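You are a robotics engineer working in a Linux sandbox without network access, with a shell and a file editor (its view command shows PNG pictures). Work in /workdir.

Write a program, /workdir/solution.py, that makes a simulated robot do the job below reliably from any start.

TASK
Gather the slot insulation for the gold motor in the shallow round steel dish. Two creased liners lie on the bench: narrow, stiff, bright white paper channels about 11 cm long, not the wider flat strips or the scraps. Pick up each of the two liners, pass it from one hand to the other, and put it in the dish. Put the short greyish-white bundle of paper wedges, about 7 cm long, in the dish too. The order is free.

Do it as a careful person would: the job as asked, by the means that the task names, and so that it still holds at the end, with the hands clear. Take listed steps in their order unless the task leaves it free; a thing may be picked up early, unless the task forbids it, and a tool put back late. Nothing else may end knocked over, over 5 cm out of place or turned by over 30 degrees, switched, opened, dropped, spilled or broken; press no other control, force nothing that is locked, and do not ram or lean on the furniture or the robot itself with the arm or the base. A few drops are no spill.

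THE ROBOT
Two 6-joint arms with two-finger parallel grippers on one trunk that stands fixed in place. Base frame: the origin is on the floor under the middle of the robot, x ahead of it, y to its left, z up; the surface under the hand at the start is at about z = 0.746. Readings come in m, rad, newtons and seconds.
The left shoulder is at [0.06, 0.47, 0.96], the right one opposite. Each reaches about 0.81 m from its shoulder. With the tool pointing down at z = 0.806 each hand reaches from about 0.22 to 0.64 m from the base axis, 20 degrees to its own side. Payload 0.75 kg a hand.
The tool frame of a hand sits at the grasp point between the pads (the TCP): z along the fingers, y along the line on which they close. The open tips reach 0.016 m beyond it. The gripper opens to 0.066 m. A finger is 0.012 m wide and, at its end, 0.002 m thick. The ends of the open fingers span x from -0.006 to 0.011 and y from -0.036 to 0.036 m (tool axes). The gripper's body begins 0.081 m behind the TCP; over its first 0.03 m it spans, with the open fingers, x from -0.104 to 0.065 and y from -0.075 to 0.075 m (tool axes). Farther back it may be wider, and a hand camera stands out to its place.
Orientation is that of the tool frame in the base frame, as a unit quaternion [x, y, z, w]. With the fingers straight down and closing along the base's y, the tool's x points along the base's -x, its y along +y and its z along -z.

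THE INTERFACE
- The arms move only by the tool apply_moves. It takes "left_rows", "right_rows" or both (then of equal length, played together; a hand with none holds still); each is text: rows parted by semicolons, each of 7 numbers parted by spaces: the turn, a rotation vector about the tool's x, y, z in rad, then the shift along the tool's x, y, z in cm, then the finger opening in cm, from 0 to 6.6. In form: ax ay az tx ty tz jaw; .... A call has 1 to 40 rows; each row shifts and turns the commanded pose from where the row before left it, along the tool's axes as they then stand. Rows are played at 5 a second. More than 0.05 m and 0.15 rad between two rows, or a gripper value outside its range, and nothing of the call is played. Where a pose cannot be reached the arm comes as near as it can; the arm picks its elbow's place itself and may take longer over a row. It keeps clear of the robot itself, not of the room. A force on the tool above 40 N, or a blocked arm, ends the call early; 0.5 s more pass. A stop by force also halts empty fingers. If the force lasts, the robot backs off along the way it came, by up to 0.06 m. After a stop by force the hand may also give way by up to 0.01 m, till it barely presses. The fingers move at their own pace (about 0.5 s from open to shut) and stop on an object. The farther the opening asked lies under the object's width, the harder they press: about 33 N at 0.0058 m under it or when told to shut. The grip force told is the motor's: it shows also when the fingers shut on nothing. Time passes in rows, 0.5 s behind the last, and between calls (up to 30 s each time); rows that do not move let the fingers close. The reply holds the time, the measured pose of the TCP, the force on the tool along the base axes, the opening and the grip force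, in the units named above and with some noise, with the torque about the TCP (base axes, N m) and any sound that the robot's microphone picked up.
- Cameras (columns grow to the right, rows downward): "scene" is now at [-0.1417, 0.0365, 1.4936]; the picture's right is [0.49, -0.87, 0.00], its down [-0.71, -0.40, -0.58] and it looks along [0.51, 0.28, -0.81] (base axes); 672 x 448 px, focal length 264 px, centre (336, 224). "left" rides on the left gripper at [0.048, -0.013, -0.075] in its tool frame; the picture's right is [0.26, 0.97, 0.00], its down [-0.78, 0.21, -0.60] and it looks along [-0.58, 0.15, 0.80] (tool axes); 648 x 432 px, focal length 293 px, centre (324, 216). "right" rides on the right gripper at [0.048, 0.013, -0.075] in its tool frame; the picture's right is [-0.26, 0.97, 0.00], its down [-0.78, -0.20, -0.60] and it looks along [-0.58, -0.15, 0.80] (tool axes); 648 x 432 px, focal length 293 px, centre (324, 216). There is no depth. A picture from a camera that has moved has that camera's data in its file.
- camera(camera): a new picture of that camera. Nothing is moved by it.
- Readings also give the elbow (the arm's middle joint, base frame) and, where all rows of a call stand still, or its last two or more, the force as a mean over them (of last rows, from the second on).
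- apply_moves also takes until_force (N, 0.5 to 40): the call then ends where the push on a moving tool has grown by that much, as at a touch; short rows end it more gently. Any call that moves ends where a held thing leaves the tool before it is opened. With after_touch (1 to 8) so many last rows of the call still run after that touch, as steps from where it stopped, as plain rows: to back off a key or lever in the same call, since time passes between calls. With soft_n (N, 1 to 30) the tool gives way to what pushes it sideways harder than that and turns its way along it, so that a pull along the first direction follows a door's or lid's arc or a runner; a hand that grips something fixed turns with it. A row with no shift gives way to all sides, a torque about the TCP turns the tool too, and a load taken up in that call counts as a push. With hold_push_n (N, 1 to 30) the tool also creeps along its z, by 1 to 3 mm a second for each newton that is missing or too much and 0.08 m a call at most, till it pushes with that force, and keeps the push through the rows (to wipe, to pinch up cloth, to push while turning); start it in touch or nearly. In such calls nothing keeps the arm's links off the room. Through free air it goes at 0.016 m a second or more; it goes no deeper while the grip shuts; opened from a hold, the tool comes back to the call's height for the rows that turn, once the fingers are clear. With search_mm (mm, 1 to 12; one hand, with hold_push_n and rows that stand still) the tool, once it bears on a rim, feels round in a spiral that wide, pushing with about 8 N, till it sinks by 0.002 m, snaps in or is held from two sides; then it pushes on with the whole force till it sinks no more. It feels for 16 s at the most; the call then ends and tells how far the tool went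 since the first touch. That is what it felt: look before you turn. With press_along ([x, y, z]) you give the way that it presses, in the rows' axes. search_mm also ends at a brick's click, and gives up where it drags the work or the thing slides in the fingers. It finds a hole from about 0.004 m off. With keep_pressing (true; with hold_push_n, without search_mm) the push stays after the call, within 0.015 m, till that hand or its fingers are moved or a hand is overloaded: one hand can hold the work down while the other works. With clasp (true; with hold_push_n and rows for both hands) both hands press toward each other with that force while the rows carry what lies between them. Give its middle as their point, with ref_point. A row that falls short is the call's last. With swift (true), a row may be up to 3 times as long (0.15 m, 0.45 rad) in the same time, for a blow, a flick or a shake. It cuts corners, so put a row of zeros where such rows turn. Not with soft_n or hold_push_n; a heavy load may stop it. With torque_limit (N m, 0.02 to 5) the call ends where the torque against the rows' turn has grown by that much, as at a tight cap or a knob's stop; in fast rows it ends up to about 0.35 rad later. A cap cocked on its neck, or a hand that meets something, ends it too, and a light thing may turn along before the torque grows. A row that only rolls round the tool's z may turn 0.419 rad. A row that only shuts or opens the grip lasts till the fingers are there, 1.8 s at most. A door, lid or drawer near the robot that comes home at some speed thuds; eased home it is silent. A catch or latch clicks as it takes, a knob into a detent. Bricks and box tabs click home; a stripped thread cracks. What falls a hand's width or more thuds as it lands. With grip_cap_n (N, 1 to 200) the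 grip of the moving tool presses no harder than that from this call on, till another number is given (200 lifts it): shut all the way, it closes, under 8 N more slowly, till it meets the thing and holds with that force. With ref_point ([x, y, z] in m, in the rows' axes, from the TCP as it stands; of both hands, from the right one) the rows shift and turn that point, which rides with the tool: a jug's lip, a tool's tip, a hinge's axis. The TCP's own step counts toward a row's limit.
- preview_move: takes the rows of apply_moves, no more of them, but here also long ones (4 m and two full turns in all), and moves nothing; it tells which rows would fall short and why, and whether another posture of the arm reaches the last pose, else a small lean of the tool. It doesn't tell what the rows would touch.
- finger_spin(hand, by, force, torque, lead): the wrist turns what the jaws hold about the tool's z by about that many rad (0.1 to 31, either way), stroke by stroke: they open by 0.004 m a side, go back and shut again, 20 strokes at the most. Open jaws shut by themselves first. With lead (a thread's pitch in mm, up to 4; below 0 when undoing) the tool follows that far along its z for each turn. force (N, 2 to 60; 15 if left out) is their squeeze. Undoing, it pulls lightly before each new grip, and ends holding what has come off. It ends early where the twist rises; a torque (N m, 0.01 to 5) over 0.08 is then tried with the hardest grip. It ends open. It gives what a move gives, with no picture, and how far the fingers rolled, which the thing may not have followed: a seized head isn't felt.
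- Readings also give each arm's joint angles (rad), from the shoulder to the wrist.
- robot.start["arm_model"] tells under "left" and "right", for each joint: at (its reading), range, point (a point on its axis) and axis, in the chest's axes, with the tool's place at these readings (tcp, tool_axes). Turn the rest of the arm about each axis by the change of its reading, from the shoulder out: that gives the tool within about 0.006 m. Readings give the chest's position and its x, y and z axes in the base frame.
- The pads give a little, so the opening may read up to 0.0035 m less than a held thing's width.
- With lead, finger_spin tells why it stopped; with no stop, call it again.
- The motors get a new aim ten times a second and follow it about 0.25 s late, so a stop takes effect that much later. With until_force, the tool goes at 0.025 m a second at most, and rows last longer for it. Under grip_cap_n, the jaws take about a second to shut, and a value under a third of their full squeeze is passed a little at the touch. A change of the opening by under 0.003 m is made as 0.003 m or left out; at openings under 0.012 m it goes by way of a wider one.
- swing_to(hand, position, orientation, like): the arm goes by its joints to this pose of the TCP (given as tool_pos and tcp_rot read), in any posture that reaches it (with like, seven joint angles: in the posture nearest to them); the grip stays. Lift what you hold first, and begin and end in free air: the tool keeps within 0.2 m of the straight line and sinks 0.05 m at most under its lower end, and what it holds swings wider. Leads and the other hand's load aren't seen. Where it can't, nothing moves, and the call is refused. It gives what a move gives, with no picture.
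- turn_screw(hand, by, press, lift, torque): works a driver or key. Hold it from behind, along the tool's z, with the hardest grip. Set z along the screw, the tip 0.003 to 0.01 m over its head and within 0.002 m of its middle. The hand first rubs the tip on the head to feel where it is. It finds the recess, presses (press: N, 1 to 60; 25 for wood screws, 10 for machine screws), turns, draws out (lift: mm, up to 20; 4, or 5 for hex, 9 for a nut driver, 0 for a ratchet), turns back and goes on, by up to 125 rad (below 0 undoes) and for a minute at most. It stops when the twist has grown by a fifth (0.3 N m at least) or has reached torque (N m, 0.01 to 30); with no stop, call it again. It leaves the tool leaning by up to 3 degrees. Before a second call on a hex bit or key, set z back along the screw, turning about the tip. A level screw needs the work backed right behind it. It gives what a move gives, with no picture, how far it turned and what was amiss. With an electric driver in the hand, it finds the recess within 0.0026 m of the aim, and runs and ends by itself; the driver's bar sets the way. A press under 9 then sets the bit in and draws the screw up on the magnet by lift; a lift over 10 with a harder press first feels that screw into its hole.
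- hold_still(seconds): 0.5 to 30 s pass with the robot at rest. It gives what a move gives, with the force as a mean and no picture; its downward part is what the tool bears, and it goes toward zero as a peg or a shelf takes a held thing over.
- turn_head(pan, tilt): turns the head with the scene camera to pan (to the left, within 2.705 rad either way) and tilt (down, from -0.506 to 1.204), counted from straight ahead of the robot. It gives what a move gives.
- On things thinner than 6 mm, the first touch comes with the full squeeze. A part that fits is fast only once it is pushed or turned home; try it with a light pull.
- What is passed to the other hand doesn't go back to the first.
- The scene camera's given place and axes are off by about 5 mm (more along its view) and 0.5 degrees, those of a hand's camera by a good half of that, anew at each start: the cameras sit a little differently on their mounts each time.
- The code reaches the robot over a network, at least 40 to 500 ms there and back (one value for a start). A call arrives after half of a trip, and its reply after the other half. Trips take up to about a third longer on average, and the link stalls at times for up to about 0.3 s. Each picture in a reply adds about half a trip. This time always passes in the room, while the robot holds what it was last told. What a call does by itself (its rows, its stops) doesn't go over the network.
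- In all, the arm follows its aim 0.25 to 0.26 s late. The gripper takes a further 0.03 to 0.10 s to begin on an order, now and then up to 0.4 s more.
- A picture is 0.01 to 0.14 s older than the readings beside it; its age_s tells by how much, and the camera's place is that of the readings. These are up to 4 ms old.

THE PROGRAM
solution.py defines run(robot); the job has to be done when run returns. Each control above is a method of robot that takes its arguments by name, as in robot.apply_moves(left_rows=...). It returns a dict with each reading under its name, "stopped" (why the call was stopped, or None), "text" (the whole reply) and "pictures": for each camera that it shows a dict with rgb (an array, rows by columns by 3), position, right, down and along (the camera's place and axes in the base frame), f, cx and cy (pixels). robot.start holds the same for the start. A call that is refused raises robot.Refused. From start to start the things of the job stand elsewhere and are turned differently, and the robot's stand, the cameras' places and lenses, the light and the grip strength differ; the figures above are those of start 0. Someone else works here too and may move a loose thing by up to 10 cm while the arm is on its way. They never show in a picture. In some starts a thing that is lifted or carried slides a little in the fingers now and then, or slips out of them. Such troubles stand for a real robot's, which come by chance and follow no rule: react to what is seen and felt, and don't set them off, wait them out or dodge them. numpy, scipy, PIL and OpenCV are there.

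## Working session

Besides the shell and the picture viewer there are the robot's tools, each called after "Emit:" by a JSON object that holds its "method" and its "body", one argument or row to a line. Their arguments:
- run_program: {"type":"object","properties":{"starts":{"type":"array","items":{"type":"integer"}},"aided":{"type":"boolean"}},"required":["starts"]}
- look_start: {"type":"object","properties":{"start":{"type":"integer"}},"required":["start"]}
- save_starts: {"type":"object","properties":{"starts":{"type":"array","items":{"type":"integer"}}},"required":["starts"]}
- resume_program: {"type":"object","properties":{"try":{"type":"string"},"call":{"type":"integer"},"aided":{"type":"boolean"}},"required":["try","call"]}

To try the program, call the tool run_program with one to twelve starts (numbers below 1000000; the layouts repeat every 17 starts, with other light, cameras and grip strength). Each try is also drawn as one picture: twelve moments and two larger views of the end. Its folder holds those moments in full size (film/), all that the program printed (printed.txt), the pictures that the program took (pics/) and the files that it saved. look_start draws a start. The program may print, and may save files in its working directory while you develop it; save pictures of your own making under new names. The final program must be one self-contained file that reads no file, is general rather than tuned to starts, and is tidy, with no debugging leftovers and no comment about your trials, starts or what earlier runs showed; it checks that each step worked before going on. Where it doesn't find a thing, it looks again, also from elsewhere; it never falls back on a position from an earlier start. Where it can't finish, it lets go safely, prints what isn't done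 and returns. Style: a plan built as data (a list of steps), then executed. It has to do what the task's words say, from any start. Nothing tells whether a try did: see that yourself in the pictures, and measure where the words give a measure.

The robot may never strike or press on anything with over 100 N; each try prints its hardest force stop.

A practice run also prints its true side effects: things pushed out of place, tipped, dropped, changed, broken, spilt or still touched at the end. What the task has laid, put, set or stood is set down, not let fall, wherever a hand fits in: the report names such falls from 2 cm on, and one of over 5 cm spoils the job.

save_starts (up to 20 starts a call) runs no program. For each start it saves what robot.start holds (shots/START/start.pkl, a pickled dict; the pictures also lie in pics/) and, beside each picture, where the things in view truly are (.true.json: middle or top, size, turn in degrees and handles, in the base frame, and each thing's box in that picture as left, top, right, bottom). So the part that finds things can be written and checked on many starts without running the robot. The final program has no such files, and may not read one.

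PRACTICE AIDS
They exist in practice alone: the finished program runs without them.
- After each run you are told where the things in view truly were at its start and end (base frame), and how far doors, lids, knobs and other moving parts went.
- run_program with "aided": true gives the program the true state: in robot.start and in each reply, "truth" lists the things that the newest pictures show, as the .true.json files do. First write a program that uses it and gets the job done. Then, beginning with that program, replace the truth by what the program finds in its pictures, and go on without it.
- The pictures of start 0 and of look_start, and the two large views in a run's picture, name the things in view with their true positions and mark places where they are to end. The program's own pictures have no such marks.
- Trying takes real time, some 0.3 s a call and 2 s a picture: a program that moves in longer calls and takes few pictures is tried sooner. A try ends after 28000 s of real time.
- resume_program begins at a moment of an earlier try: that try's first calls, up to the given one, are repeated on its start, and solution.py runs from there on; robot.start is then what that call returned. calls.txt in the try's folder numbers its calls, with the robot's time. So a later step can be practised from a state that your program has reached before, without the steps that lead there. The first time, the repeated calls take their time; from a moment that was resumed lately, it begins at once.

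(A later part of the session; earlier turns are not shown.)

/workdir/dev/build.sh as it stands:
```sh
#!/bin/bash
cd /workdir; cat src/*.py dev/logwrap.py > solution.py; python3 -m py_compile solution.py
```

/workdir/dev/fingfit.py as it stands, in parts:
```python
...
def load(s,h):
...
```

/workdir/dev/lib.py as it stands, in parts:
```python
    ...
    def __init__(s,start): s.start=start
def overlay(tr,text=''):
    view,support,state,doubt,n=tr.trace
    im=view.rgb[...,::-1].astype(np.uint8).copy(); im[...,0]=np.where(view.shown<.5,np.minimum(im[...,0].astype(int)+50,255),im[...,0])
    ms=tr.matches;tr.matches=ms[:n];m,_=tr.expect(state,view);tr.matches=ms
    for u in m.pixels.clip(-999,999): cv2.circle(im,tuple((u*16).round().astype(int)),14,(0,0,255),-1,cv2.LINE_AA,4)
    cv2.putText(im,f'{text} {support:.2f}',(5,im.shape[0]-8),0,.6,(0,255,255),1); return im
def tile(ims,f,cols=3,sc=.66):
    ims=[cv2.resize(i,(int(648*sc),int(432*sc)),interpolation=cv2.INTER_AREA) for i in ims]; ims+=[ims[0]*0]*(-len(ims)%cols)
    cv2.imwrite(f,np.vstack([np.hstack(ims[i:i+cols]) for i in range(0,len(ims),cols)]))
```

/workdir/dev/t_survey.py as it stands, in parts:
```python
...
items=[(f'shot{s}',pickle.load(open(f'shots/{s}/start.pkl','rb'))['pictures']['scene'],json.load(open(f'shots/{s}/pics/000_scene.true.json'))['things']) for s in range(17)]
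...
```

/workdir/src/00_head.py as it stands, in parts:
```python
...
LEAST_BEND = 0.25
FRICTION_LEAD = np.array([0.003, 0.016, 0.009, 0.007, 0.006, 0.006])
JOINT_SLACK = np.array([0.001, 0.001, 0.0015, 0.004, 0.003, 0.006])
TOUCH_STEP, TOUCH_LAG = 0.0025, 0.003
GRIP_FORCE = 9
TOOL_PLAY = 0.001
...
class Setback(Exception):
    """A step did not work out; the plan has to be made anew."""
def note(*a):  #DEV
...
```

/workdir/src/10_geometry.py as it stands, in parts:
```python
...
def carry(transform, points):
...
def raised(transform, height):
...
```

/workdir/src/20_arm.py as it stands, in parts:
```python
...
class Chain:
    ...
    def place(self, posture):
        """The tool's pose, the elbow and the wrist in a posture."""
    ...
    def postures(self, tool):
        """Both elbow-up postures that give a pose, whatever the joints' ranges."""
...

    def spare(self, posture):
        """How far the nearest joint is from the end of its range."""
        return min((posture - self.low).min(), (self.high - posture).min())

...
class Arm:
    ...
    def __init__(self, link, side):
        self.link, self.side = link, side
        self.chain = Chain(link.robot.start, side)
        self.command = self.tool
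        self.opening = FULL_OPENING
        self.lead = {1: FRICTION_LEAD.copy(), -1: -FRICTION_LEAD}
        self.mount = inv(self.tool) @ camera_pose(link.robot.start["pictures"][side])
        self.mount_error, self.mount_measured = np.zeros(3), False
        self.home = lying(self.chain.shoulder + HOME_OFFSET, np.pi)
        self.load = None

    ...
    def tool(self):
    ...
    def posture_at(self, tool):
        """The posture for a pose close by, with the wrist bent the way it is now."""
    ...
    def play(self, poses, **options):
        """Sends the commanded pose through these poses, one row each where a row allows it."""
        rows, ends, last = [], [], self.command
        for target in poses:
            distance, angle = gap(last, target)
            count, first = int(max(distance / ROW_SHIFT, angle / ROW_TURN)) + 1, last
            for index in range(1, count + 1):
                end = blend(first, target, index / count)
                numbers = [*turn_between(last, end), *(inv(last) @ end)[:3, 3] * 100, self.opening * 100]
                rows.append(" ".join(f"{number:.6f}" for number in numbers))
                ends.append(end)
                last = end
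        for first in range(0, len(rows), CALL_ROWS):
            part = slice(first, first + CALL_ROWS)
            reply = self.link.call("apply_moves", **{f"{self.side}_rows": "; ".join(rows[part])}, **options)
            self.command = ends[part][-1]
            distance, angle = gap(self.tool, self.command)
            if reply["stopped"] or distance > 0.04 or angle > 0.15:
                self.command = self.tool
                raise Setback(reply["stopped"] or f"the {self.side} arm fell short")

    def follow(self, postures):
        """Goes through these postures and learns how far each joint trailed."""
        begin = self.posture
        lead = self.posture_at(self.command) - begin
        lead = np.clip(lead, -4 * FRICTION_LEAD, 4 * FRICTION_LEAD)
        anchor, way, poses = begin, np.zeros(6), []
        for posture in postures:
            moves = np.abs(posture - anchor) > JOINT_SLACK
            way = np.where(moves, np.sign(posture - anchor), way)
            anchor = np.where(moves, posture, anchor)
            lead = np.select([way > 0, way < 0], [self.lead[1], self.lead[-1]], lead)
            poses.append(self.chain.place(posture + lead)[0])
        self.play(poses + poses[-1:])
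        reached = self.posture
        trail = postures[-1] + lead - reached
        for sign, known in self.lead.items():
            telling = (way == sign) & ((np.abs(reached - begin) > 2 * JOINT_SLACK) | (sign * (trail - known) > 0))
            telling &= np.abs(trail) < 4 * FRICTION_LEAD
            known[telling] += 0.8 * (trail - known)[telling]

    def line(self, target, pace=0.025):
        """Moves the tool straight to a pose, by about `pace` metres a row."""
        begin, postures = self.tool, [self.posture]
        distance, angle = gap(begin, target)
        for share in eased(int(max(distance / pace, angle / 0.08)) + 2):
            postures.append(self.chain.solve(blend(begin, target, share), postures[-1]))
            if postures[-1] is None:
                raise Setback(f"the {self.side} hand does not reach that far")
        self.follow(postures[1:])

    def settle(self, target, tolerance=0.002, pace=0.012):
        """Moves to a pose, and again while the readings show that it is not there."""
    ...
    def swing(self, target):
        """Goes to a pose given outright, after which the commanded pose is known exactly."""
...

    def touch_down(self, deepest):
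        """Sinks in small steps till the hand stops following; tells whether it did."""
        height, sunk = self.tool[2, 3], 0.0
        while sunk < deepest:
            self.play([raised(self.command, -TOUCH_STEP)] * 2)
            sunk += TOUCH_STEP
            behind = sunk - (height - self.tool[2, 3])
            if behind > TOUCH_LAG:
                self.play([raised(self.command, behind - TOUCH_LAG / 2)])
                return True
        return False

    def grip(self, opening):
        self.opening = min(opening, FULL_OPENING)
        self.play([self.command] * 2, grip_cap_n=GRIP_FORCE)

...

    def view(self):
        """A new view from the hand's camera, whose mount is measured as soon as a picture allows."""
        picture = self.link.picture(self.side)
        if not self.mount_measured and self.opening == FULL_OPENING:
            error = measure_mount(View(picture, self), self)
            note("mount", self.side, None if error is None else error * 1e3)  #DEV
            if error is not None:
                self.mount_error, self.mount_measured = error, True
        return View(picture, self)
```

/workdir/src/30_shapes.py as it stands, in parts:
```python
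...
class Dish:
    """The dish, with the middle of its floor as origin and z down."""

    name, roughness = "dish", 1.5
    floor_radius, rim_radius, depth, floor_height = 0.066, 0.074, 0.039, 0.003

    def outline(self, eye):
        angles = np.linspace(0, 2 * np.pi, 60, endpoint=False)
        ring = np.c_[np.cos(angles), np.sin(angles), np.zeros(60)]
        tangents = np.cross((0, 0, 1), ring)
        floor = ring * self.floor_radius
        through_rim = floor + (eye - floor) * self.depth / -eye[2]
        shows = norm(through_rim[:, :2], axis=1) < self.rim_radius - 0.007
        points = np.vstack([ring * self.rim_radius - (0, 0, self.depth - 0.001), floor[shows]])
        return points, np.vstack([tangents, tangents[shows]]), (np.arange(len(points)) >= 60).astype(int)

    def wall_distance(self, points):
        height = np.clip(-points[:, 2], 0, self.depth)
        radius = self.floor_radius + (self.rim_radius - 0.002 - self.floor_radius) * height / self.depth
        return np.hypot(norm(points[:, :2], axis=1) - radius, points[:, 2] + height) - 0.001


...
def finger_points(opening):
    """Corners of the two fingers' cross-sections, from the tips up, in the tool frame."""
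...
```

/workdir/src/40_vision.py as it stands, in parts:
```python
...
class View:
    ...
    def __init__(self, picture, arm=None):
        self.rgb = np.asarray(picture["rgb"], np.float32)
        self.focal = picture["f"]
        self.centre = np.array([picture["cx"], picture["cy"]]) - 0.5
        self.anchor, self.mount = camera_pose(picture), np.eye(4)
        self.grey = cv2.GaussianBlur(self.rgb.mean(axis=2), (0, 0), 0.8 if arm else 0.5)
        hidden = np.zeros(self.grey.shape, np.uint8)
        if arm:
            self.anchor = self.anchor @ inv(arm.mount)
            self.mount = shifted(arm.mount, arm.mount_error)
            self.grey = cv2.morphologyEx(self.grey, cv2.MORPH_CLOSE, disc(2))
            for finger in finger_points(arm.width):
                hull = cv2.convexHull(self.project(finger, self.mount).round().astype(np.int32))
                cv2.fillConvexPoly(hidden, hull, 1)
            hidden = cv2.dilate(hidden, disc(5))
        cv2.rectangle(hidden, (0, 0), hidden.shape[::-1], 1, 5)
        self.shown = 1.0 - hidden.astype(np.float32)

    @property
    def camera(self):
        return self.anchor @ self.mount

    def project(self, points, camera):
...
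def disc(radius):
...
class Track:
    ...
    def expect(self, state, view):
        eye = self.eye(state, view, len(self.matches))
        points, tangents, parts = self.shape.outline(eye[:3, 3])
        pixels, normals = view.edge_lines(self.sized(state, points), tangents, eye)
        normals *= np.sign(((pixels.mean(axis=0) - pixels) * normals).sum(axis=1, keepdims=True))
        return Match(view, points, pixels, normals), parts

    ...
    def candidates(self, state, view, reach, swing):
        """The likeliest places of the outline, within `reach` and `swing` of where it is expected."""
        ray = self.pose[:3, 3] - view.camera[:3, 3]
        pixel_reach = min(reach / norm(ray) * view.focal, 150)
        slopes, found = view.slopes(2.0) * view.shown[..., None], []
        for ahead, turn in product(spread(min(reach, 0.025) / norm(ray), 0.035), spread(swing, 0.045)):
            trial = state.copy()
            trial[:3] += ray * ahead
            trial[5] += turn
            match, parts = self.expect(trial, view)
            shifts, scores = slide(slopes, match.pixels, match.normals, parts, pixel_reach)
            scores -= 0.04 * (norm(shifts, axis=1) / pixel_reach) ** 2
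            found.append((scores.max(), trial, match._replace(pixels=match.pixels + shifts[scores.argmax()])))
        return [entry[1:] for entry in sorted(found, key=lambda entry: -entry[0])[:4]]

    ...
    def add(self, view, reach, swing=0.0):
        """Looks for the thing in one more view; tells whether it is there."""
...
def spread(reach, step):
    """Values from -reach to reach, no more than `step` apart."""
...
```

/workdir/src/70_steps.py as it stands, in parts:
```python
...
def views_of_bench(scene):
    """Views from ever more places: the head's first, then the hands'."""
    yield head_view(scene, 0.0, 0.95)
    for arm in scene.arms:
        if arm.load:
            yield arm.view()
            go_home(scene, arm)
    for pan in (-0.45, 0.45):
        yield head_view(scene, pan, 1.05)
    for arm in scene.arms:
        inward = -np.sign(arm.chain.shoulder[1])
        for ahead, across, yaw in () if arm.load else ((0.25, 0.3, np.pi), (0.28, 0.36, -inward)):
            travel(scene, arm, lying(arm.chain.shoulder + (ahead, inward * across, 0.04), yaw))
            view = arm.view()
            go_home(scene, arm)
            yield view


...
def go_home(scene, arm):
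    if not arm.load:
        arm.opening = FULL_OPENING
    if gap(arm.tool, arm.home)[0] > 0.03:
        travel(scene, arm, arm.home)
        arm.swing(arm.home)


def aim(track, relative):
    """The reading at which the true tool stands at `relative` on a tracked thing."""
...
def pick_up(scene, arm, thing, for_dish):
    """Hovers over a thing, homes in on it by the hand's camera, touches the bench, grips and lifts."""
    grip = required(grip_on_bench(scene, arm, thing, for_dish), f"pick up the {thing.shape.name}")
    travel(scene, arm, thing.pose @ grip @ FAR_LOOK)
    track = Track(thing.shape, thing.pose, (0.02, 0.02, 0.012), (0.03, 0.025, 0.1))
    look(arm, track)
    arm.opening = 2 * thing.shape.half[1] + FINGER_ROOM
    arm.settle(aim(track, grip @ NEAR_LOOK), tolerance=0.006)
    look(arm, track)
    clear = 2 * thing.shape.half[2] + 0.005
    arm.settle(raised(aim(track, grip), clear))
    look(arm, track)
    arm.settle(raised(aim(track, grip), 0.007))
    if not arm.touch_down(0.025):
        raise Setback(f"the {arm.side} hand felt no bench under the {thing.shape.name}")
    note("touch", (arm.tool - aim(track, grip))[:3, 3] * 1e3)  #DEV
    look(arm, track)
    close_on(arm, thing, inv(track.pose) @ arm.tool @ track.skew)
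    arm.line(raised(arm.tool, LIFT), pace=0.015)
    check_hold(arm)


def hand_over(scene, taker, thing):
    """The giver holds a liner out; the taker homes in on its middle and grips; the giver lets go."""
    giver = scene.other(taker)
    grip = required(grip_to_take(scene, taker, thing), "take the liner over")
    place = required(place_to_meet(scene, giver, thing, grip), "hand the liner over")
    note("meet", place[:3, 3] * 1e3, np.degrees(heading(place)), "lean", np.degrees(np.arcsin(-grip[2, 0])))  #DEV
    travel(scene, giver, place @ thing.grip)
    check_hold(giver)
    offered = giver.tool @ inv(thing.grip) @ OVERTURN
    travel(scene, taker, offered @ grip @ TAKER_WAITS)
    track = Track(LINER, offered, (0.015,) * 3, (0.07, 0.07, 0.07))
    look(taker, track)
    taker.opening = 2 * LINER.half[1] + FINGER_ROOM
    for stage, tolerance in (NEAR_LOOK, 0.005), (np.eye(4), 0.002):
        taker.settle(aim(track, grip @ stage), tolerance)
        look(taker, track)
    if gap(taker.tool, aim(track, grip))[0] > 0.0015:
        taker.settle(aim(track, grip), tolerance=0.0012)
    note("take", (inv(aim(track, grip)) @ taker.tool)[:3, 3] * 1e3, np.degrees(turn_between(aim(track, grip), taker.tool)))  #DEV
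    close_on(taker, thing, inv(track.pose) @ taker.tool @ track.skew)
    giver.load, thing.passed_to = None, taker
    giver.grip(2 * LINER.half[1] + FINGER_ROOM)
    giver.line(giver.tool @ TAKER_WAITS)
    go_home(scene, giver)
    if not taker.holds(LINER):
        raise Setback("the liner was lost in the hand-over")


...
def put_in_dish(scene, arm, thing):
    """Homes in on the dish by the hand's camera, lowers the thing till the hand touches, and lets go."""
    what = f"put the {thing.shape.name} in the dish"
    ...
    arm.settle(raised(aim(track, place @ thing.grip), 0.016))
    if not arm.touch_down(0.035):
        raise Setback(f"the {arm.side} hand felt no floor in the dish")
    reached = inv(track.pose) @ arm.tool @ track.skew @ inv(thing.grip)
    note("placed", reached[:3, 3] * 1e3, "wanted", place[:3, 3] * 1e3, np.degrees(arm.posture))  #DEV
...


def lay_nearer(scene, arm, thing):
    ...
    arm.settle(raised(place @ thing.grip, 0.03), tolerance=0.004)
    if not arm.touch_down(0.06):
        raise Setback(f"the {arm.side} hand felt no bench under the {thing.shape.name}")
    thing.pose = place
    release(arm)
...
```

View /workdir/pics/v1.png

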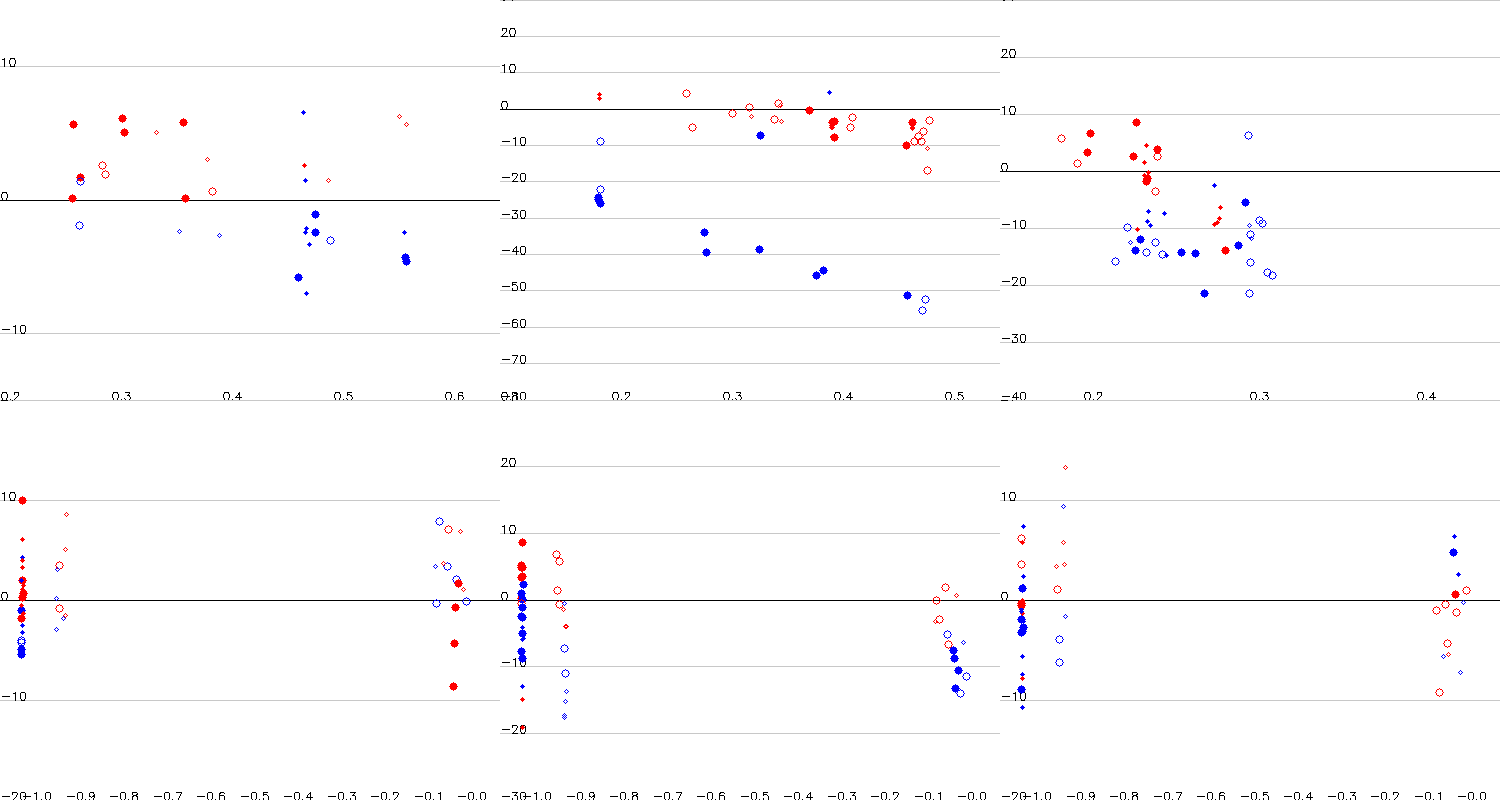

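View /workdir/pics/v.png

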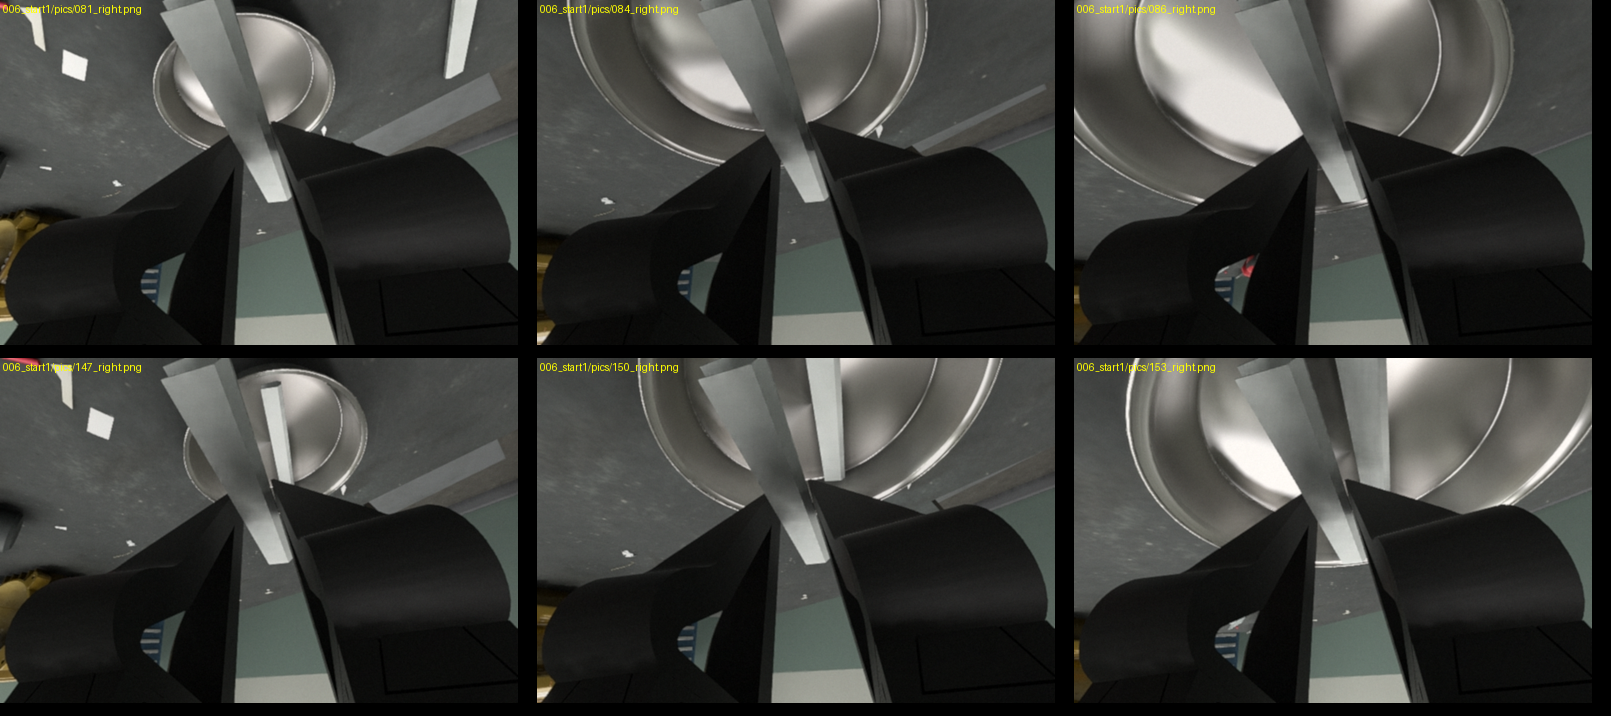

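```bash
cd /workdir && python3 - <<'E'
s=open('src/20_arm.py').read()
s=s.replace("        self.lead = {1: FRICTION_LEAD.copy(), -1: -FRICTION_LEAD}\n","        self.sag = {1: np.zeros(6), -1: -USUAL_SAG}\n")
s=s.replace("distance > 0.04 or angle > 0.15","distance > 0.07 or angle > 0.2")
a=s.index("    def follow(");b=s.index("    def line(")
s=s[:a]+'''    def follow(self, postures):
        """Goes through these postures and learns how far each joint trailed."""
        begin = self.posture
        lead = np.clip(self.posture_at(self.command) - begin, -MOST_LEAD, MOST_LEAD)
        anchor, way, poses = begin, np.zeros(6), []
        for posture in postures:
            moves = np.abs(posture - anchor) > JOINT_SLACK
            way = np.where(moves, np.sign(posture - anchor), way)
            anchor = np.where(moves, posture, anchor)
            sag = np.where(way > 0, self.sag[1], self.sag[-1]) * self.chain.levers(posture)
            lead = np.where(way == 0, lead, way * FRICTION_LEAD + sag)
            poses.append(self.chain.place(posture + lead)[0])
        self.play(poses + poses[-1:])
        reached = self.posture
        short = postures[-1] - reached
        telling = (np.abs(lead + short) < MOST_LEAD) & ((np.abs(reached - begin) > 2 * JOINT_SLACK) | (way * short > 0))
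        for sign, sag in self.sag.items():
            sag += 0.7 * short / self.chain.levers(reached) * (telling & (way == sign))

'''+s[b:]
s=s.replace('''    def spare(self''','''    @staticmethod
    def levers(posture):
        """How strongly the arm's weight bears on each joint, compared with a middling posture."""
        upper, fore = np.cos(posture[1]), np.cos(posture[1] + posture[2])
        return np.array([1, max(0.85 * upper + 0.65 * fore, 0.3), max(1.2 * fore, 0.5), 1, 1, 1])

    def spare(self''')
a=s.index("    def touch_down(");b=s.index("    def grip(")
s=s[:a]+'''    def lower(self, height):
        """Sinks in small steps to a height, or till the hand touches and stops following."""
        lag = self.tool[2, 3] - self.command[2, 3]
        while self.tool[2, 3] > height + 0.0005 and self.tool[2, 3] - self.command[2, 3] < lag + TOUCH_LAG:
            self.play([raised(self.command, -np.clip(self.tool[2, 3] - height, 0.001, TOUCH_STEP))] * 2)
        note("lower", (self.tool[2, 3] - height) * 1e3, "lag", (self.tool[2, 3] - self.command[2, 3] - lag) * 1e3)  #DEV

'''+s[b:]
s=s.replace('''    def view(self):
        """A new view from the hand's camera, whose mount is measured as soon as a picture allows."""
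        picture = self.link.picture(self.side)
''','''    def view(self, picture=None):
        """A view from the hand's camera, whose mount is measured as soon as a picture allows."""
        picture = picture or self.link.picture(self.side)
''')
open('src/20_arm.py','w').write(s)
s=open('src/00_head.py').read()
s=s.replace("FRICTION_LEAD = np.array([0.003, 0.016, 0.009, 0.007, 0.006, 0.006])","FRICTION_LEAD = np.array([0.003, 0.004, 0.005, 0.004, 0.004, 0.004])\nUSUAL_SAG = np.array([0.0, 0.028, 0.007, 0.0, 0.0, 0.0])\nMOST_LEAD = np.array([0.012, 0.085, 0.04, 0.025, 0.03, 0.025])")
s=s.replace("TOUCH_STEP, TOUCH_LAG = 0.0025, 0.003","TOUCH_STEP, TOUCH_LAG = 0.003, 0.007").replace("GRIP_FORCE = 9","GRIP_FORCE = 12").replace("1.5, 3\n","1.5, 5\n")
open('src/00_head.py','w').write(s)

s=open('src/30_shapes.py').read()
a=s.index("    floor_radius, rim_radius");b=s.index("    def wall_distance")
s=s[:a]+'''    floor_radius, rim_radius, depth, floor_height = 0.066, 0.0745, 0.029, 0.013

    def outline(self, eye):
        """Points and tangents on the rim, and the quarter that each belongs to."""
        angles = np.linspace(0, 2 * np.pi, 80, endpoint=False)
        ring = np.c_[np.cos(angles), np.sin(angles), np.zeros(80)]
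        return ring * self.rim_radius - (0, 0, self.depth - 0.001), np.cross((0, 0, 1), ring), np.arange(80) // 20

'''+s[b:]
open('src/30_shapes.py','w').write(s)

s=open('src/40_vision.py').read()
s=s.replace('''            for finger in finger_points(arm.width):
                hull = cv2.convexHull(self.project(finger, self.mount).round().astype(np.int32))
                cv2.fillConvexPoly(hidden, hull, 1)
            hidden = cv2.dilate(hidden, disc(5))
        cv2.rectangle(hidden, (0, 0), hidden.shape[::-1], 1, 5)
        self.shown = 1.0 - hidden.astype(np.float32)
''','''            for finger in finger_points(arm.width):
                for first in range(0, len(finger) - 4, 4):
                    self.hide(finger[first:first + 8], 2 if arm.mount_measured else 10)

    def hide(self, points, margin):
        """Marks what lies behind a convex body that rides on the anchor."""
        hull = cv2.convexHull(self.project(points, self.mount).clip(-9999, 9999).round().astype(np.int32))
        cv2.fillConvexPoly(self.shown, hull, 0)
        cv2.polylines(self.shown, [hull], True, 0, 2 * margin)
''').replace("        hidden = np.zeros(self.grey.shape, np.uint8)\n","        self.shown = np.pad(np.ones(np.subtract(self.grey.shape, 6), np.float32), 3)\n")
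s=s.replace("spread(min(reach, 0.025) / norm(ray), 0.035)","spread(reach / norm(ray), 0.035)")
s=s.replace("        normals *= np.sign(((pixels.mean(axis=0) - pixels)","        normals *= np.sign(((view.project(points.mean(axis=0), eye) - pixels)")
open('src/40_vision.py','w').write(s)

s=open('src/70_steps.py').read()
s=s.replace('''    view = arm.view()
    seen = track.add(view, reach''','''    view = arm.view()
    if arm.load:
        view.hide(carry(inv(arm.load.grip), arm.load.shape.points), 8)
    seen = track.add(view, reach''')
s=s.replace('''    arm.settle(raised(aim(track, grip), 0.007))
    if not arm.touch_down(0.025):
        raise Setback(f"the {arm.side} hand felt no bench under the {thing.shape.name}")
''','''    arm.settle(raised(aim(track, grip), 0.006))
    arm.lower(aim(track, grip)[2, 3] + 0.0005)
''')
s=s.replace('''    if not arm.touch_down(0.035):
        raise Setback(f"the {arm.side} hand felt no floor in the dish")
''','''    arm.lower(aim(track, place @ thing.grip)[2, 3] - 0.01)
''')
s=s.replace('''    if not arm.touch_down(0.06):
        raise Setback(f"the {arm.side} hand felt no bench under the {thing.shape.name}")
''','''    arm.lower((place @ thing.grip)[2, 3] - 0.03)
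''')
s=s.replace("(0.015,) * 3, (0.07","(0.02,) * 3, (0.07")
open('src/70_steps.py','w').write(s)
s=open('src/80_plan.py').read()
s=s.replace('''        arm.swing(arm.home)
''','''        arm.view(scene.link.robot.start["pictures"][arm.side])
        arm.swing(arm.home)
        arm.view()
''')
open('src/80_plan.py','w').write(s)
s=open('dev/lib.py').read()
a=s.index("def overlay");b=s.index("def tile")
open('dev/lib.py','w').write(s[:a]+s[b:])
E
dev/build.sh; python3 dev/t_survey.py | cut -c1-70 | head -23
```

```text
shot0 L [4, 3] B [6, 423] D 3 C 8 0.95 0.7 (112 18 0.98 0.01 0) (115 1
shot1 L [7, 10] B [3] D 8 C 11 1.18 0.5 (111 17 0.96 0.06 0) (72 22 0.
shot2 L [11, 15] B [19, 343] D 11 C 12 1.04 0.5 (115 17 0.93 0.04 0) (
shot3 L [3, 6] B [8] D 6 C 181 0.87 0.5 (115 15 0.96 0.03 0) (115 14 0
shot4 L [9, 6] B [9, 216] D 13 C 30 1.02 0.6 (55 15 0.91 0.02 1) (107 
shot5 L [9, 8] B [17, 307, 265] D 12 C 9000 0.74 0.5 (118 14 0.95 0.03
shot6 L [6, 7] B [3] D 6 C 615 0.82 0.5 (58 21 0.77 0.02 0) (113 16 0.
shot7 L [7, 9] B [4, 136, 274] D 9 C 9 1.14 0.8 (69 18 0.93 0.02 1) (1
shot8 L [6, 6] B [13, 315, 252] D 10 C 80 0.83 0.7 (115 15 0.95 0.03 0
shot9 L [5, 2] B [8] D 2 C 284 0.92 0.8 (54 20 0.78 0.04 0) (88 16 0.9
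shot10 L [10, 8] B [8] D 11 C 27 1.03 1.2 (112 15 0.98 0.02 0) (113 15
shot11 L [6, 5] B [9, 259] D 9 C 95 0.89 0.8 (116 14 0.94 0.03 0) (117
shot12 L [5, 5] B [12, 323] D 4 C 11 1.18 0.5 (113 14 1.00 0.04 0) (11
shot13 L [21, 20] B [29] D 23 C 71 0.88 0.5 (116 15 0.99 0.05 0) (114 
shot14 L [4, 3, 547] B [4] D 466 C 168 0.81 1.2 (88 14 0.94 0.03 1) (1
shot15 L [8, 6] B [2, 247, 308] D 9 C 593 0.83 1.0 (113 14 0.95 0.02 0
shot16 L [1, 5] B [4, 308] D 1 C 186 0.89 0.6 (112 18 0.89 0.02 0) (11
005_start1/ L [4, 7] B [1] D 633 C 4 1.21 0.9 (112 16 0.99 0.08 0) (11
005_start15 L [8, 5] B [4, 247, 309] D 8 C 15 1.19 0.5 (113 16 0.96 0.
005_start2/ L [13, 14] B [15, 339, 272, 317] D 9 C 20 1.23 0.5 (73 22 
005_start4/ L [7, 10] B [7, 304] D 14 C 21 1.18 0.5 (63 22 0.71 0.02 0
005_start5/ L [5, 8] B [14, 328] D 10 C 9000 1.24 0.6 (73 22 0.72 0.01
005_start7/ L [11, 11, 530] B [135, 4, 273] D 12 C 9 1.2 0.5 (115 16 0
```

Emit:
{"method": "run_program", "body": {
  "starts": [0,4,5],
  "aided": true
}}

```text
start 0: the program ran to its end; ended at 469 s after 265 calls; force stops 0; side effects: none; picture: runs/007_start0/film.png
truly, at the start (base frame, m): creased slot liner middle [0.324, 0.257, 0.75], turned 155.0 degrees; steel parts dish middle [0.49, 0.094, 0.767], turned 98.0 degrees; creased slot liner middle [0.257, -0.018, 0.75], turned -5.0 degrees; short wedge bundle middle [0.392, -0.117, 0.753], turned 93.0 degrees; paper scrap middle [0.459, 0.25, 0.747], turned 93.0 degrees; open varnish can middle [0.542, -0.217, 0.831], turned 113.0 degrees; paper offcut middle [0.567, 0.005, 0.746], its own corners [[0.553, 0.01, 0.746], [0.556, -0.006, 0.746], [0.581, -0.001, 0.746], [0.578, 0.015, 0.746]], 100% lying open; paper scrap middle [0.549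, -0.025, 0.747], turned 93.0 degrees
truly, at the end (base frame, m): creased slot liner middle [0.486, 0.086, 0.763], turned -119.0 degrees; steel parts dish middle [0.49, 0.094, 0.767], turned 98.0 degrees; creased slot liner middle [0.497, 0.107, 0.763], turned -118.0 degrees; short wedge bundle middle [0.489, 0.094, 0.774], turned 141.0 degrees; flat liner blank middle [0.427, -0.481, 0.747], its own corners [[0.443, -0.425, 0.746], [0.409, -0.425, 0.746], [0.411, -0.537, 0.746], [0.445, -0.537, 0.746]], 100% lying open; flat liner blank middle [0.434, -0.616, 0.747], its own corners [[0.445, -0.558, 0.746], [0.411, -0.562, 0.746], [0.422, -0.673, 0.746], [0.456, -0.67, 0.746]], 100% lying open; wooden tamping stick middle [0.539, -0.473, 0.753], turned 77.0 degrees; white wire offcut middle [0.524, -0.339, 0.747], turned 93.0 degrees; open varnish can middle [0.542, -0.217, 0.831], turned 113.0 degrees; flat steel bar middle [0.582, -0.318, 0.751], turned 147.0 degrees; flux tin lid middle [0.661, -0.575, 0.801], turned -107.0 degrees
n [ 536. -222.  750.] [ 399.8 -119. ]
356s pick_up right 2
   travel right arch 0.24 off [0.9 1.  0.9] [  52.2  -53.7   83.1  -16.    51.  -121.3]
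   #43 wedge ok 1.0 d [-11.1   6.5  -2.2] r [-0.  0.  3.] skew [-0.2  0.5 -0.8] sz [-0.1 -1.1] play [ 0.  0. -0.]
   #44 wedge ok 0.98 d [-11.6   0.3  -5.4] r [-0.   0.1  2.6] skew [-2.8  0.3 -2.2] sz [0.3 1. ] play [ 0.1 -0.3 -0.2]
   #45 wedge ok 0.91 d [-10.6   0.9  -5.6] r [-0.2  0.1  2.2] skew [-2.4  0.8 -2.6] sz [0.4 1.1] play [-0.3  0.2 -0.2]
   lower 1.96 lag 8.34
   touch [ 1.  -1.   2.5]
   #46 wedge ok 0.91 d [-10.4   1.3  -6.5] r [-0.2 -0.   2. ] skew [-2.1  1.  -2.9] sz [0.7 1.7] play [-0.2  0.3 -0.3]
   closed right 36.4 9.4
Setback in pick_up: the right hand missed the wedge bundle
387s withdraw
   travel right arch 0.24 off [1.2 0.9 2.4] [  0.1 -95.8  92.4   0.1  92.6   0.3]
402s survey
   survey 0 dish [490.2  90.3 763.8] can [ 536. -222.  750.] [ 399.8 -119. ]
404s pick_up right 2
   travel right arch 0.16 off [ 0.5 -0.7 -1.8] [ 67.2 -56.6 103.9 -55.4  40.4 107.8]
   #47 wedge ok 0.82 d [-3.5 -0.  -7.8] r [0.1 0.5 2.5] skew [-0.6 -2.7 -0.3] sz [-0.7  3.3] play [-0. -0. -0.]
   #48 wedge ok 0.78 d [-6.8 -0.9 -6.3] r [0.3 0.2 3. ] skew [-0.2 -2.  -0.2] sz [-1.   1.9] play [0.  0.1 0.1]
   #49 wedge ok 0.75 d [-7.7 -0.8 -6. ] r [0.2 0.1 2.8] skew [-0.3 -1.6 -0.4] sz [-1.   1.1] play [-0.2 -0.   0.1]
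   lower 1.9 lag 7.49
   touch [-0.2  1.1  2.4]
   #50 wedge ok 0.74 d [-7.8 -1.6 -5.3] r [0.3 0.  2.8] skew [ 0.3 -2.  -0.9] sz [-1.   0.1] play [0.4 0.8 0.1]
   closed right 20.3 10.1
   #51 wedge ok 0.59 d [-1.8 -0.6 -1.1] r [-0.1 -1.4 -0.4] skew [0. 0. 0.] sz [ 0.3 -1.7] play [0.  0.6 0.1]
431s put_in_dish right 2
   travel right arch 0.0 off [0.8 0.4 0.4] [ 53.8 -44.   66.1  -5.   32.7   7.8]
   #52 dish ok 0.98 d [ 2.1 -1.5  0.8] r [ 0.5 -0.3  0. ] skew [ 2.5  1.2 -1.9] sz [0. 0.] play [0. 0. 0.]
   #53 wedge NO 0.52 d [11.1 -0.7 -1.9] r [-0.1  1.6 -0.5] skew [ 0. -0.  0.] sz [0.2 5.2] play [-0.2  0.7  0.2]
   #54 dish ok 0.96 d [-0.5  3.2  0.6] r [ 0.9 -0.2 -0. ] skew [ 0.8  0.9 -4. ] sz [0.5 0. ] play [ 0.3 -0.3 -0.2]
   #55 dish ok 0.9 d [0.3 2.9 0.1] r [ 0.7 -0.1 -0. ] skew [ 1.2  1.  -4. ] sz [0.8 0. ] play [-0.1  0.3 -0.2]
   lower 12.77 lag 9.8
   placed [  2.   -1.5 -17.2] wanted [  0.    0.  -14.4] [ 52.7 -14.   30.4  -0.8  36.2   7.3]
461s go_home right
   travel right arch 0.08 off [-0.8  1.2  1.4] [  0.2 -95.5  92.3   0.1  93.4  -0.2]
Both liners and the wedge bundle are in the dish.

start 4: the program ran to its end; ended at 389 s after 195 calls; force stops 0; side effects: none; picture: runs/007_start4/film.png
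truly, at the start (base frame, m): creased slot liner middle [0.241, 0.123, 0.745], turned -5.0 degrees; steel parts dish middle [0.473, 0.001, 0.762], turned 161.0 degrees; creased slot liner middle [0.238, -0.048, 0.745], turned 77.0 degrees; short wedge bundle middle [0.432, -0.173, 0.748], turned 91.0 degrees; open varnish can middle [0.58, -0.276, 0.826], turned 111.0 degrees; white wire offcut middle [0.558, -0.397, 0.742], turned 91.0 degrees; red wire offcut middle [0.643, -0.135, 0.743], turned 91.0 degrees; flat steel bar middle [0.617, -0.378, 0.746], turned 145.0 degrees; flat liner blank middle [0.458, -0.537, 0.741], its own corners [[0.476, -0.481, 0.741], [0.442, -0.481, 0.741], [0.44, -0.593, 0.741], [0.474, -0.593, 0.741]], 100% lying open; wooden tamping stick middle [0.57, -0.532, 0.748], turned 76.0 degrees; cotton tape bobbin middle [0.739, -0.39, 0.777], turned 51.0 degrees
truly, at the end (base frame, m): creased slot liner middle [0.467, -0.008, 0.758], turned -129.0 degrees; steel parts dish middle [0.473, 0.001, 0.762], turned 161.0 degrees; creased slot liner middle [0.48, 0.013, 0.758], turned -127.0 degrees; short wedge bundle middle [0.477, -0.006, 0.769], turned 160.0 degrees; flat liner blank middle [0.458, -0.537, 0.741], its own corners [[0.476, -0.481, 0.741], [0.442, -0.481, 0.741], [0.44, -0.593, 0.741], [0.474, -0.593, 0.741]], 100% lying open; wooden tamping stick middle [0.57, -0.532, 0.748], turned 76.0 degrees; flat liner blank middle [0.461, -0.672, 0.741], its own corners [[0.474, -0.615, 0.741], [0.44, -0.618, 0.741], [0.448, -0.729, 0.741], [0.482, -0.727, 0.741]], 100% lying open; white wire offcut middle [0.558, -0.397, 0.742], turned 91.0 degrees; open varnish can middle [0.58, -0.276, 0.826], turned 111.0 degrees
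closed left 14.4 9.8
   travel right arch 0.08 off [ 0.5 -0.1  2.1] [ -0.4 -95.5  92.2   0.5  93.2  -0.3]
278s put_in_dish left 0
   travel left arch 0.0 off [ 1.6 -1.7  3.2] [-54.3 -50.1  72.1   8.5  44.3 -19.1]
   #31 dish ok 1.0 d [ 6.3  0.5 -4.6] r [ 0.3  0.2 -0. ] skew [ 2.2 -0.  -0.9] sz [-0.2 -0.2] play [-0. -0. -0.]
   #32 liner NO 0.0 d [-8.2 -0.3  0.9] r [-0.3 -3.  -0. ] skew [ 0.  0. -0.] sz [-0.1 -0.3] play [ 0.1  0.3 -0.1]
   #33 dish ok 1.0 d [10.1  4.7 -6.1] r [ 0.6  0.6 -0. ] skew [ 0.5 -0.  -3.5] sz [ 0.6 -0.2] play [ 0.2 -0.4 -0.4]
   #34 dish ok 0.9 d [14.3  4.  -9.4] r [ 0.6  0.8 -0. ] skew [ 0.  -0.3 -3.3] sz [ 2.7 -0.4] play [ 0.3 -0.4 -2.2]
   lower 18.01 lag 7.9
   placed [ -6.    8.7 -11.7] wanted [-7.7  9.2 -3.7] [-51.3 -25.   51.7   8.7  40.2 -13.3]
308s go_home left
   travel left arch 0.0 off [-0.3 -2.  -1.1] [ -0.4 -95.8  93.    0.   92.5  -0.3]
315s pick_up right 2
   travel right arch 0.16 off [-0.7 -0.6 -1.4] [  48.3  -61.3   98.4  -25.6   38.7 -117.3]
   #35 wedge ok 1.0 d [ 6.2 -3.3 -9.9] r [-0.1  0.   4.5] skew [ 0.4  0.3 -1.1] sz [-0.6 -2.3] play [ 0.  -0.  -0.1]
   #36 wedge ok 0.95 d [  9.4  -6.4 -12. ] r [-0.1 -0.   4.8] skew [-1.   1.4 -1.7] sz [-0.2 -0.2] play [-0.1 -0.1 -0.2]
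   #37 wedge ok 0.94 d [  9.9  -5.6 -11.9] r [-0.3 -0.1  4.1] skew [-0.6  1.7 -2.2] sz [-0.1 -0.2] play [-0.2  0.4 -0.1]
   lower 2.71 lag 8.92
   touch [ 0.4 -0.4  3.2]
   #38 wedge ok 0.9 d [ 10.3  -5.3 -12.5] r [-0.2 -0.3  4. ] skew [-0.4  1.8 -2.3] sz [0.2 0.4] play [-0.3  0.2 -0.3]
   closed right 20.5 11.4
   #39 wedge ok 0.94 d [-3.2 -0.3 -1.3] r [ 0.1 -0.4  0. ] skew [-0.  0. -0.] sz [0.3 1. ] play [0.1 0.3 0.1]
347s put_in_dish right 2
   travel right arch 0.0 off [ 1.3 -0.1 -0.7] [ 44.3 -47.1  62.6  12.1  53.7 149.5]
   #40 dish ok 1.0 d [13.2 -0.9 -3.1] r [ 0.2 -0.2  0. ] skew [-0.9 -0.5 -0.6] sz [-0.1 -0.1] play [-0. -0. -0.]
   #41 wedge ok 0.61 d [11.7 -2.9 -8.2] r [0.5 0.1 0.1] skew [-0. -0.  0.] sz [ 2.1 -4.7] play [-0.2  2.9  0.9]
   #42 dish ok 1.0 d [14.4 -0.1 -4.3] r [ 0.3 -0.2 -0. ] skew [-1.2 -0.2 -0.8] sz [ 0.4 -0.2] play [-0.1 -0.1 -0.3]
   #43 dish ok 1.0 d [15.9 -1.  -4.8] r [ 0.3 -0.  -0. ] skew [-1.7 -0.4 -1.5] sz [ 0.6 -0.2] play [ 0.1 -0.4 -0.1]
   lower 18.06 lag 7.6
   placed [  2.   -1.8 -22.6] wanted [  0.    0.  -14.4] [ 43.9 -25.9  51.9  17.3  43.3 144.5]
380s go_home right
   travel right arch 0.08 off [ 0.5 -1.8  1.8] [ -0.  -95.8  92.5  -0.5  92.7  -0.4]
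Both liners and the wedge bundle are in the dish.

start 5: the program ran to its end; ended at 326 s after 180 calls; force stops 0; side effects: none; picture: runs/007_start5/film.png
truly, at the start (base frame, m): creased slot liner middle [0.407, 0.019, 0.764], turned -64.0 degrees; steel parts dish middle [0.578, -0.018, 0.781], turned -92.0 degrees; creased slot liner middle [0.352, -0.142, 0.764], turned -137.0 degrees; short wedge bundle middle [0.563, -0.22, 0.767], turned 95.0 degrees
truly, at the end (base frame, m): creased slot liner middle [0.589, -0.031, 0.777], turned -58.0 degrees; steel parts dish middle [0.578, -0.018, 0.781], turned -92.0 degrees; creased slot liner middle [0.571, -0.016, 0.777], turned -54.0 degrees; short wedge bundle middle [0.574, -0.017, 0.788], turned 137.0 degrees; flat liner blank middle [0.61, -0.582, 0.761], its own corners [[0.624, -0.526, 0.76], [0.59, -0.527, 0.76], [0.595, -0.639, 0.76], [0.629, -0.638, 0.76]], 100% lying open
ght 13.8 11.3
   travel left arch 0.0 off [1.4 0.6 1.3] [ -0.2 -95.4  92.2   0.5  93.   -0.4]
230s put_in_dish right 1
   travel right arch 0.0 off [ 0.5  0.1 -0.8] [ 40.9 -43.1  63.6  -0.8  37.5   1.4]
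   #28 dish ok 0.96 d [-10.6   1.9  14.2] r [ 0.1  0.1 -0. ] skew [0.4 1.7 0.1] sz [0.4 0.6] play [ 0.  -0.   0.1]
   #29 liner NO 0.47 d [ 1.  -1.1  0.2] r [ 0.1 -0.1  0.1] skew [-0.  0. -0.] sz [-0.  -1.6] play [-0.   1.1 -0. ]
   #30 dish ok 0.99 d [-12.4   4.2  13.7] r [ 0.1  0.  -0. ] skew [-0.6  1.8 -1.5] sz [0.6 0.5] play [ 0.  -0.2 -0.1]
   #31 dish ok 0.99 d [-12.2   5.1  13.7] r [ 0.4  0.  -0. ] skew [-0.8  1.6 -1.4] sz [0.8 0.5] play [ 0.3 -0.3 -0.1]
   lower 15.26 lag 8.7
   placed [  1.7  -2.4 -16.4] wanted [  0.    0.  -11.1] [ 42.3 -18.4  36.1  -3.   38.    5.6]
256s go_home right
   travel right arch 0.0 off [0.3 0.9 0.6] [  0.1 -95.3  92.3   0.1  93.3  -0. ]
264s pick_up right 2
   travel right arch 0.0 off [-0.3  0.7  0.7] [ 35.8 -53.7  97.9 -53.   22.4  77.2]
   #32 wedge ok 0.85 d [-19.9  13.    7.1] r [-0.1 -0.4  0.6] skew [ 0.7  1.3 -0.2] sz [0.3 3.8] play [-0.  -0.   0.1]
   #33 wedge ok 0.73 d [-22.3  10.4   8.3] r [-0.3 -0.1  1. ] skew [ 2.1  1.4 -0.6] sz [-0.2  3.9] play [-0.2  0.2  0.1]
   #34 wedge ok 0.71 d [-24.2  10.9  10.6] r [-0.3 -0.1  0.6] skew [ 1.8  0.8 -0.9] sz [-0.5  3. ] play [ 0.3 -0.1  0.4]
   lower 2.01 lag 7.84
   touch [3.6 1.3 2.5]
   #35 wedge ok 0.64 d [-24.8  11.1  12.4] r [-0.5 -0.4  0.4] skew [ 1.7 -0.1 -1.2] sz [-0.4  1. ] play [ 1.1 -0.2  0.2]
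   closed right 20.4 11.6
   #36 wedge ok 0.67 d [-4.8 -0.3 -0.7] r [-0.3  0.1 -0.4] skew [0. 0. 0.] sz [ 0.4 -5. ] play [0.1 0.3 0.1]
288s put_in_dish right 2
   travel right arch 0.0 off [ 0.3 -0.7 -0.8] [ 41.4 -47.5  72.9  -3.4  27.4   4.3]
   #37 dish ok 0.96 d [-11.3   2.3  14.2] r [ 0.1  0.1 -0. ] skew [ 0.8  1.8 -0.2] sz [0.3 0.6] play [ 0.  -0.   0.1]
   #38 wedge NO 0.37 d [ 2.9 -0.5  0.1] r [0.  1.4 0.2] skew [-0. -0. -0.] sz [-0.2 -1.8] play [-0.   0.5 -0. ]
   #39 dish ok 0.98 d [-12.9   3.9  14.2] r [ 0.1  0.1 -0. ] skew [-0.   1.8 -1.2] sz [0.4 0.6] play [ 0.  -0.1 -0. ]
   #40 dish ok 0.99 d [-13.2   5.1  14.1] r [ 0.4 -0.1 -0. ] skew [-0.5  1.7 -1.2] sz [0.6 0.6] play [ 0.2 -0.4 -0.2]
   lower 3.53 lag 8.4
   placed [  0.1  -1.4 -15.4] wanted [  0.    0.  -21.8] [ 42.6 -22.   45.5  -5.6  26.9   8.7]
318s go_home right
   travel right arch 0.0 off [ 1.8  0.2 -0.2] [ -0.1 -95.6  92.7   0.2  92.3  -0.5]
Both liners and the wedge bundle are in the dish.
```

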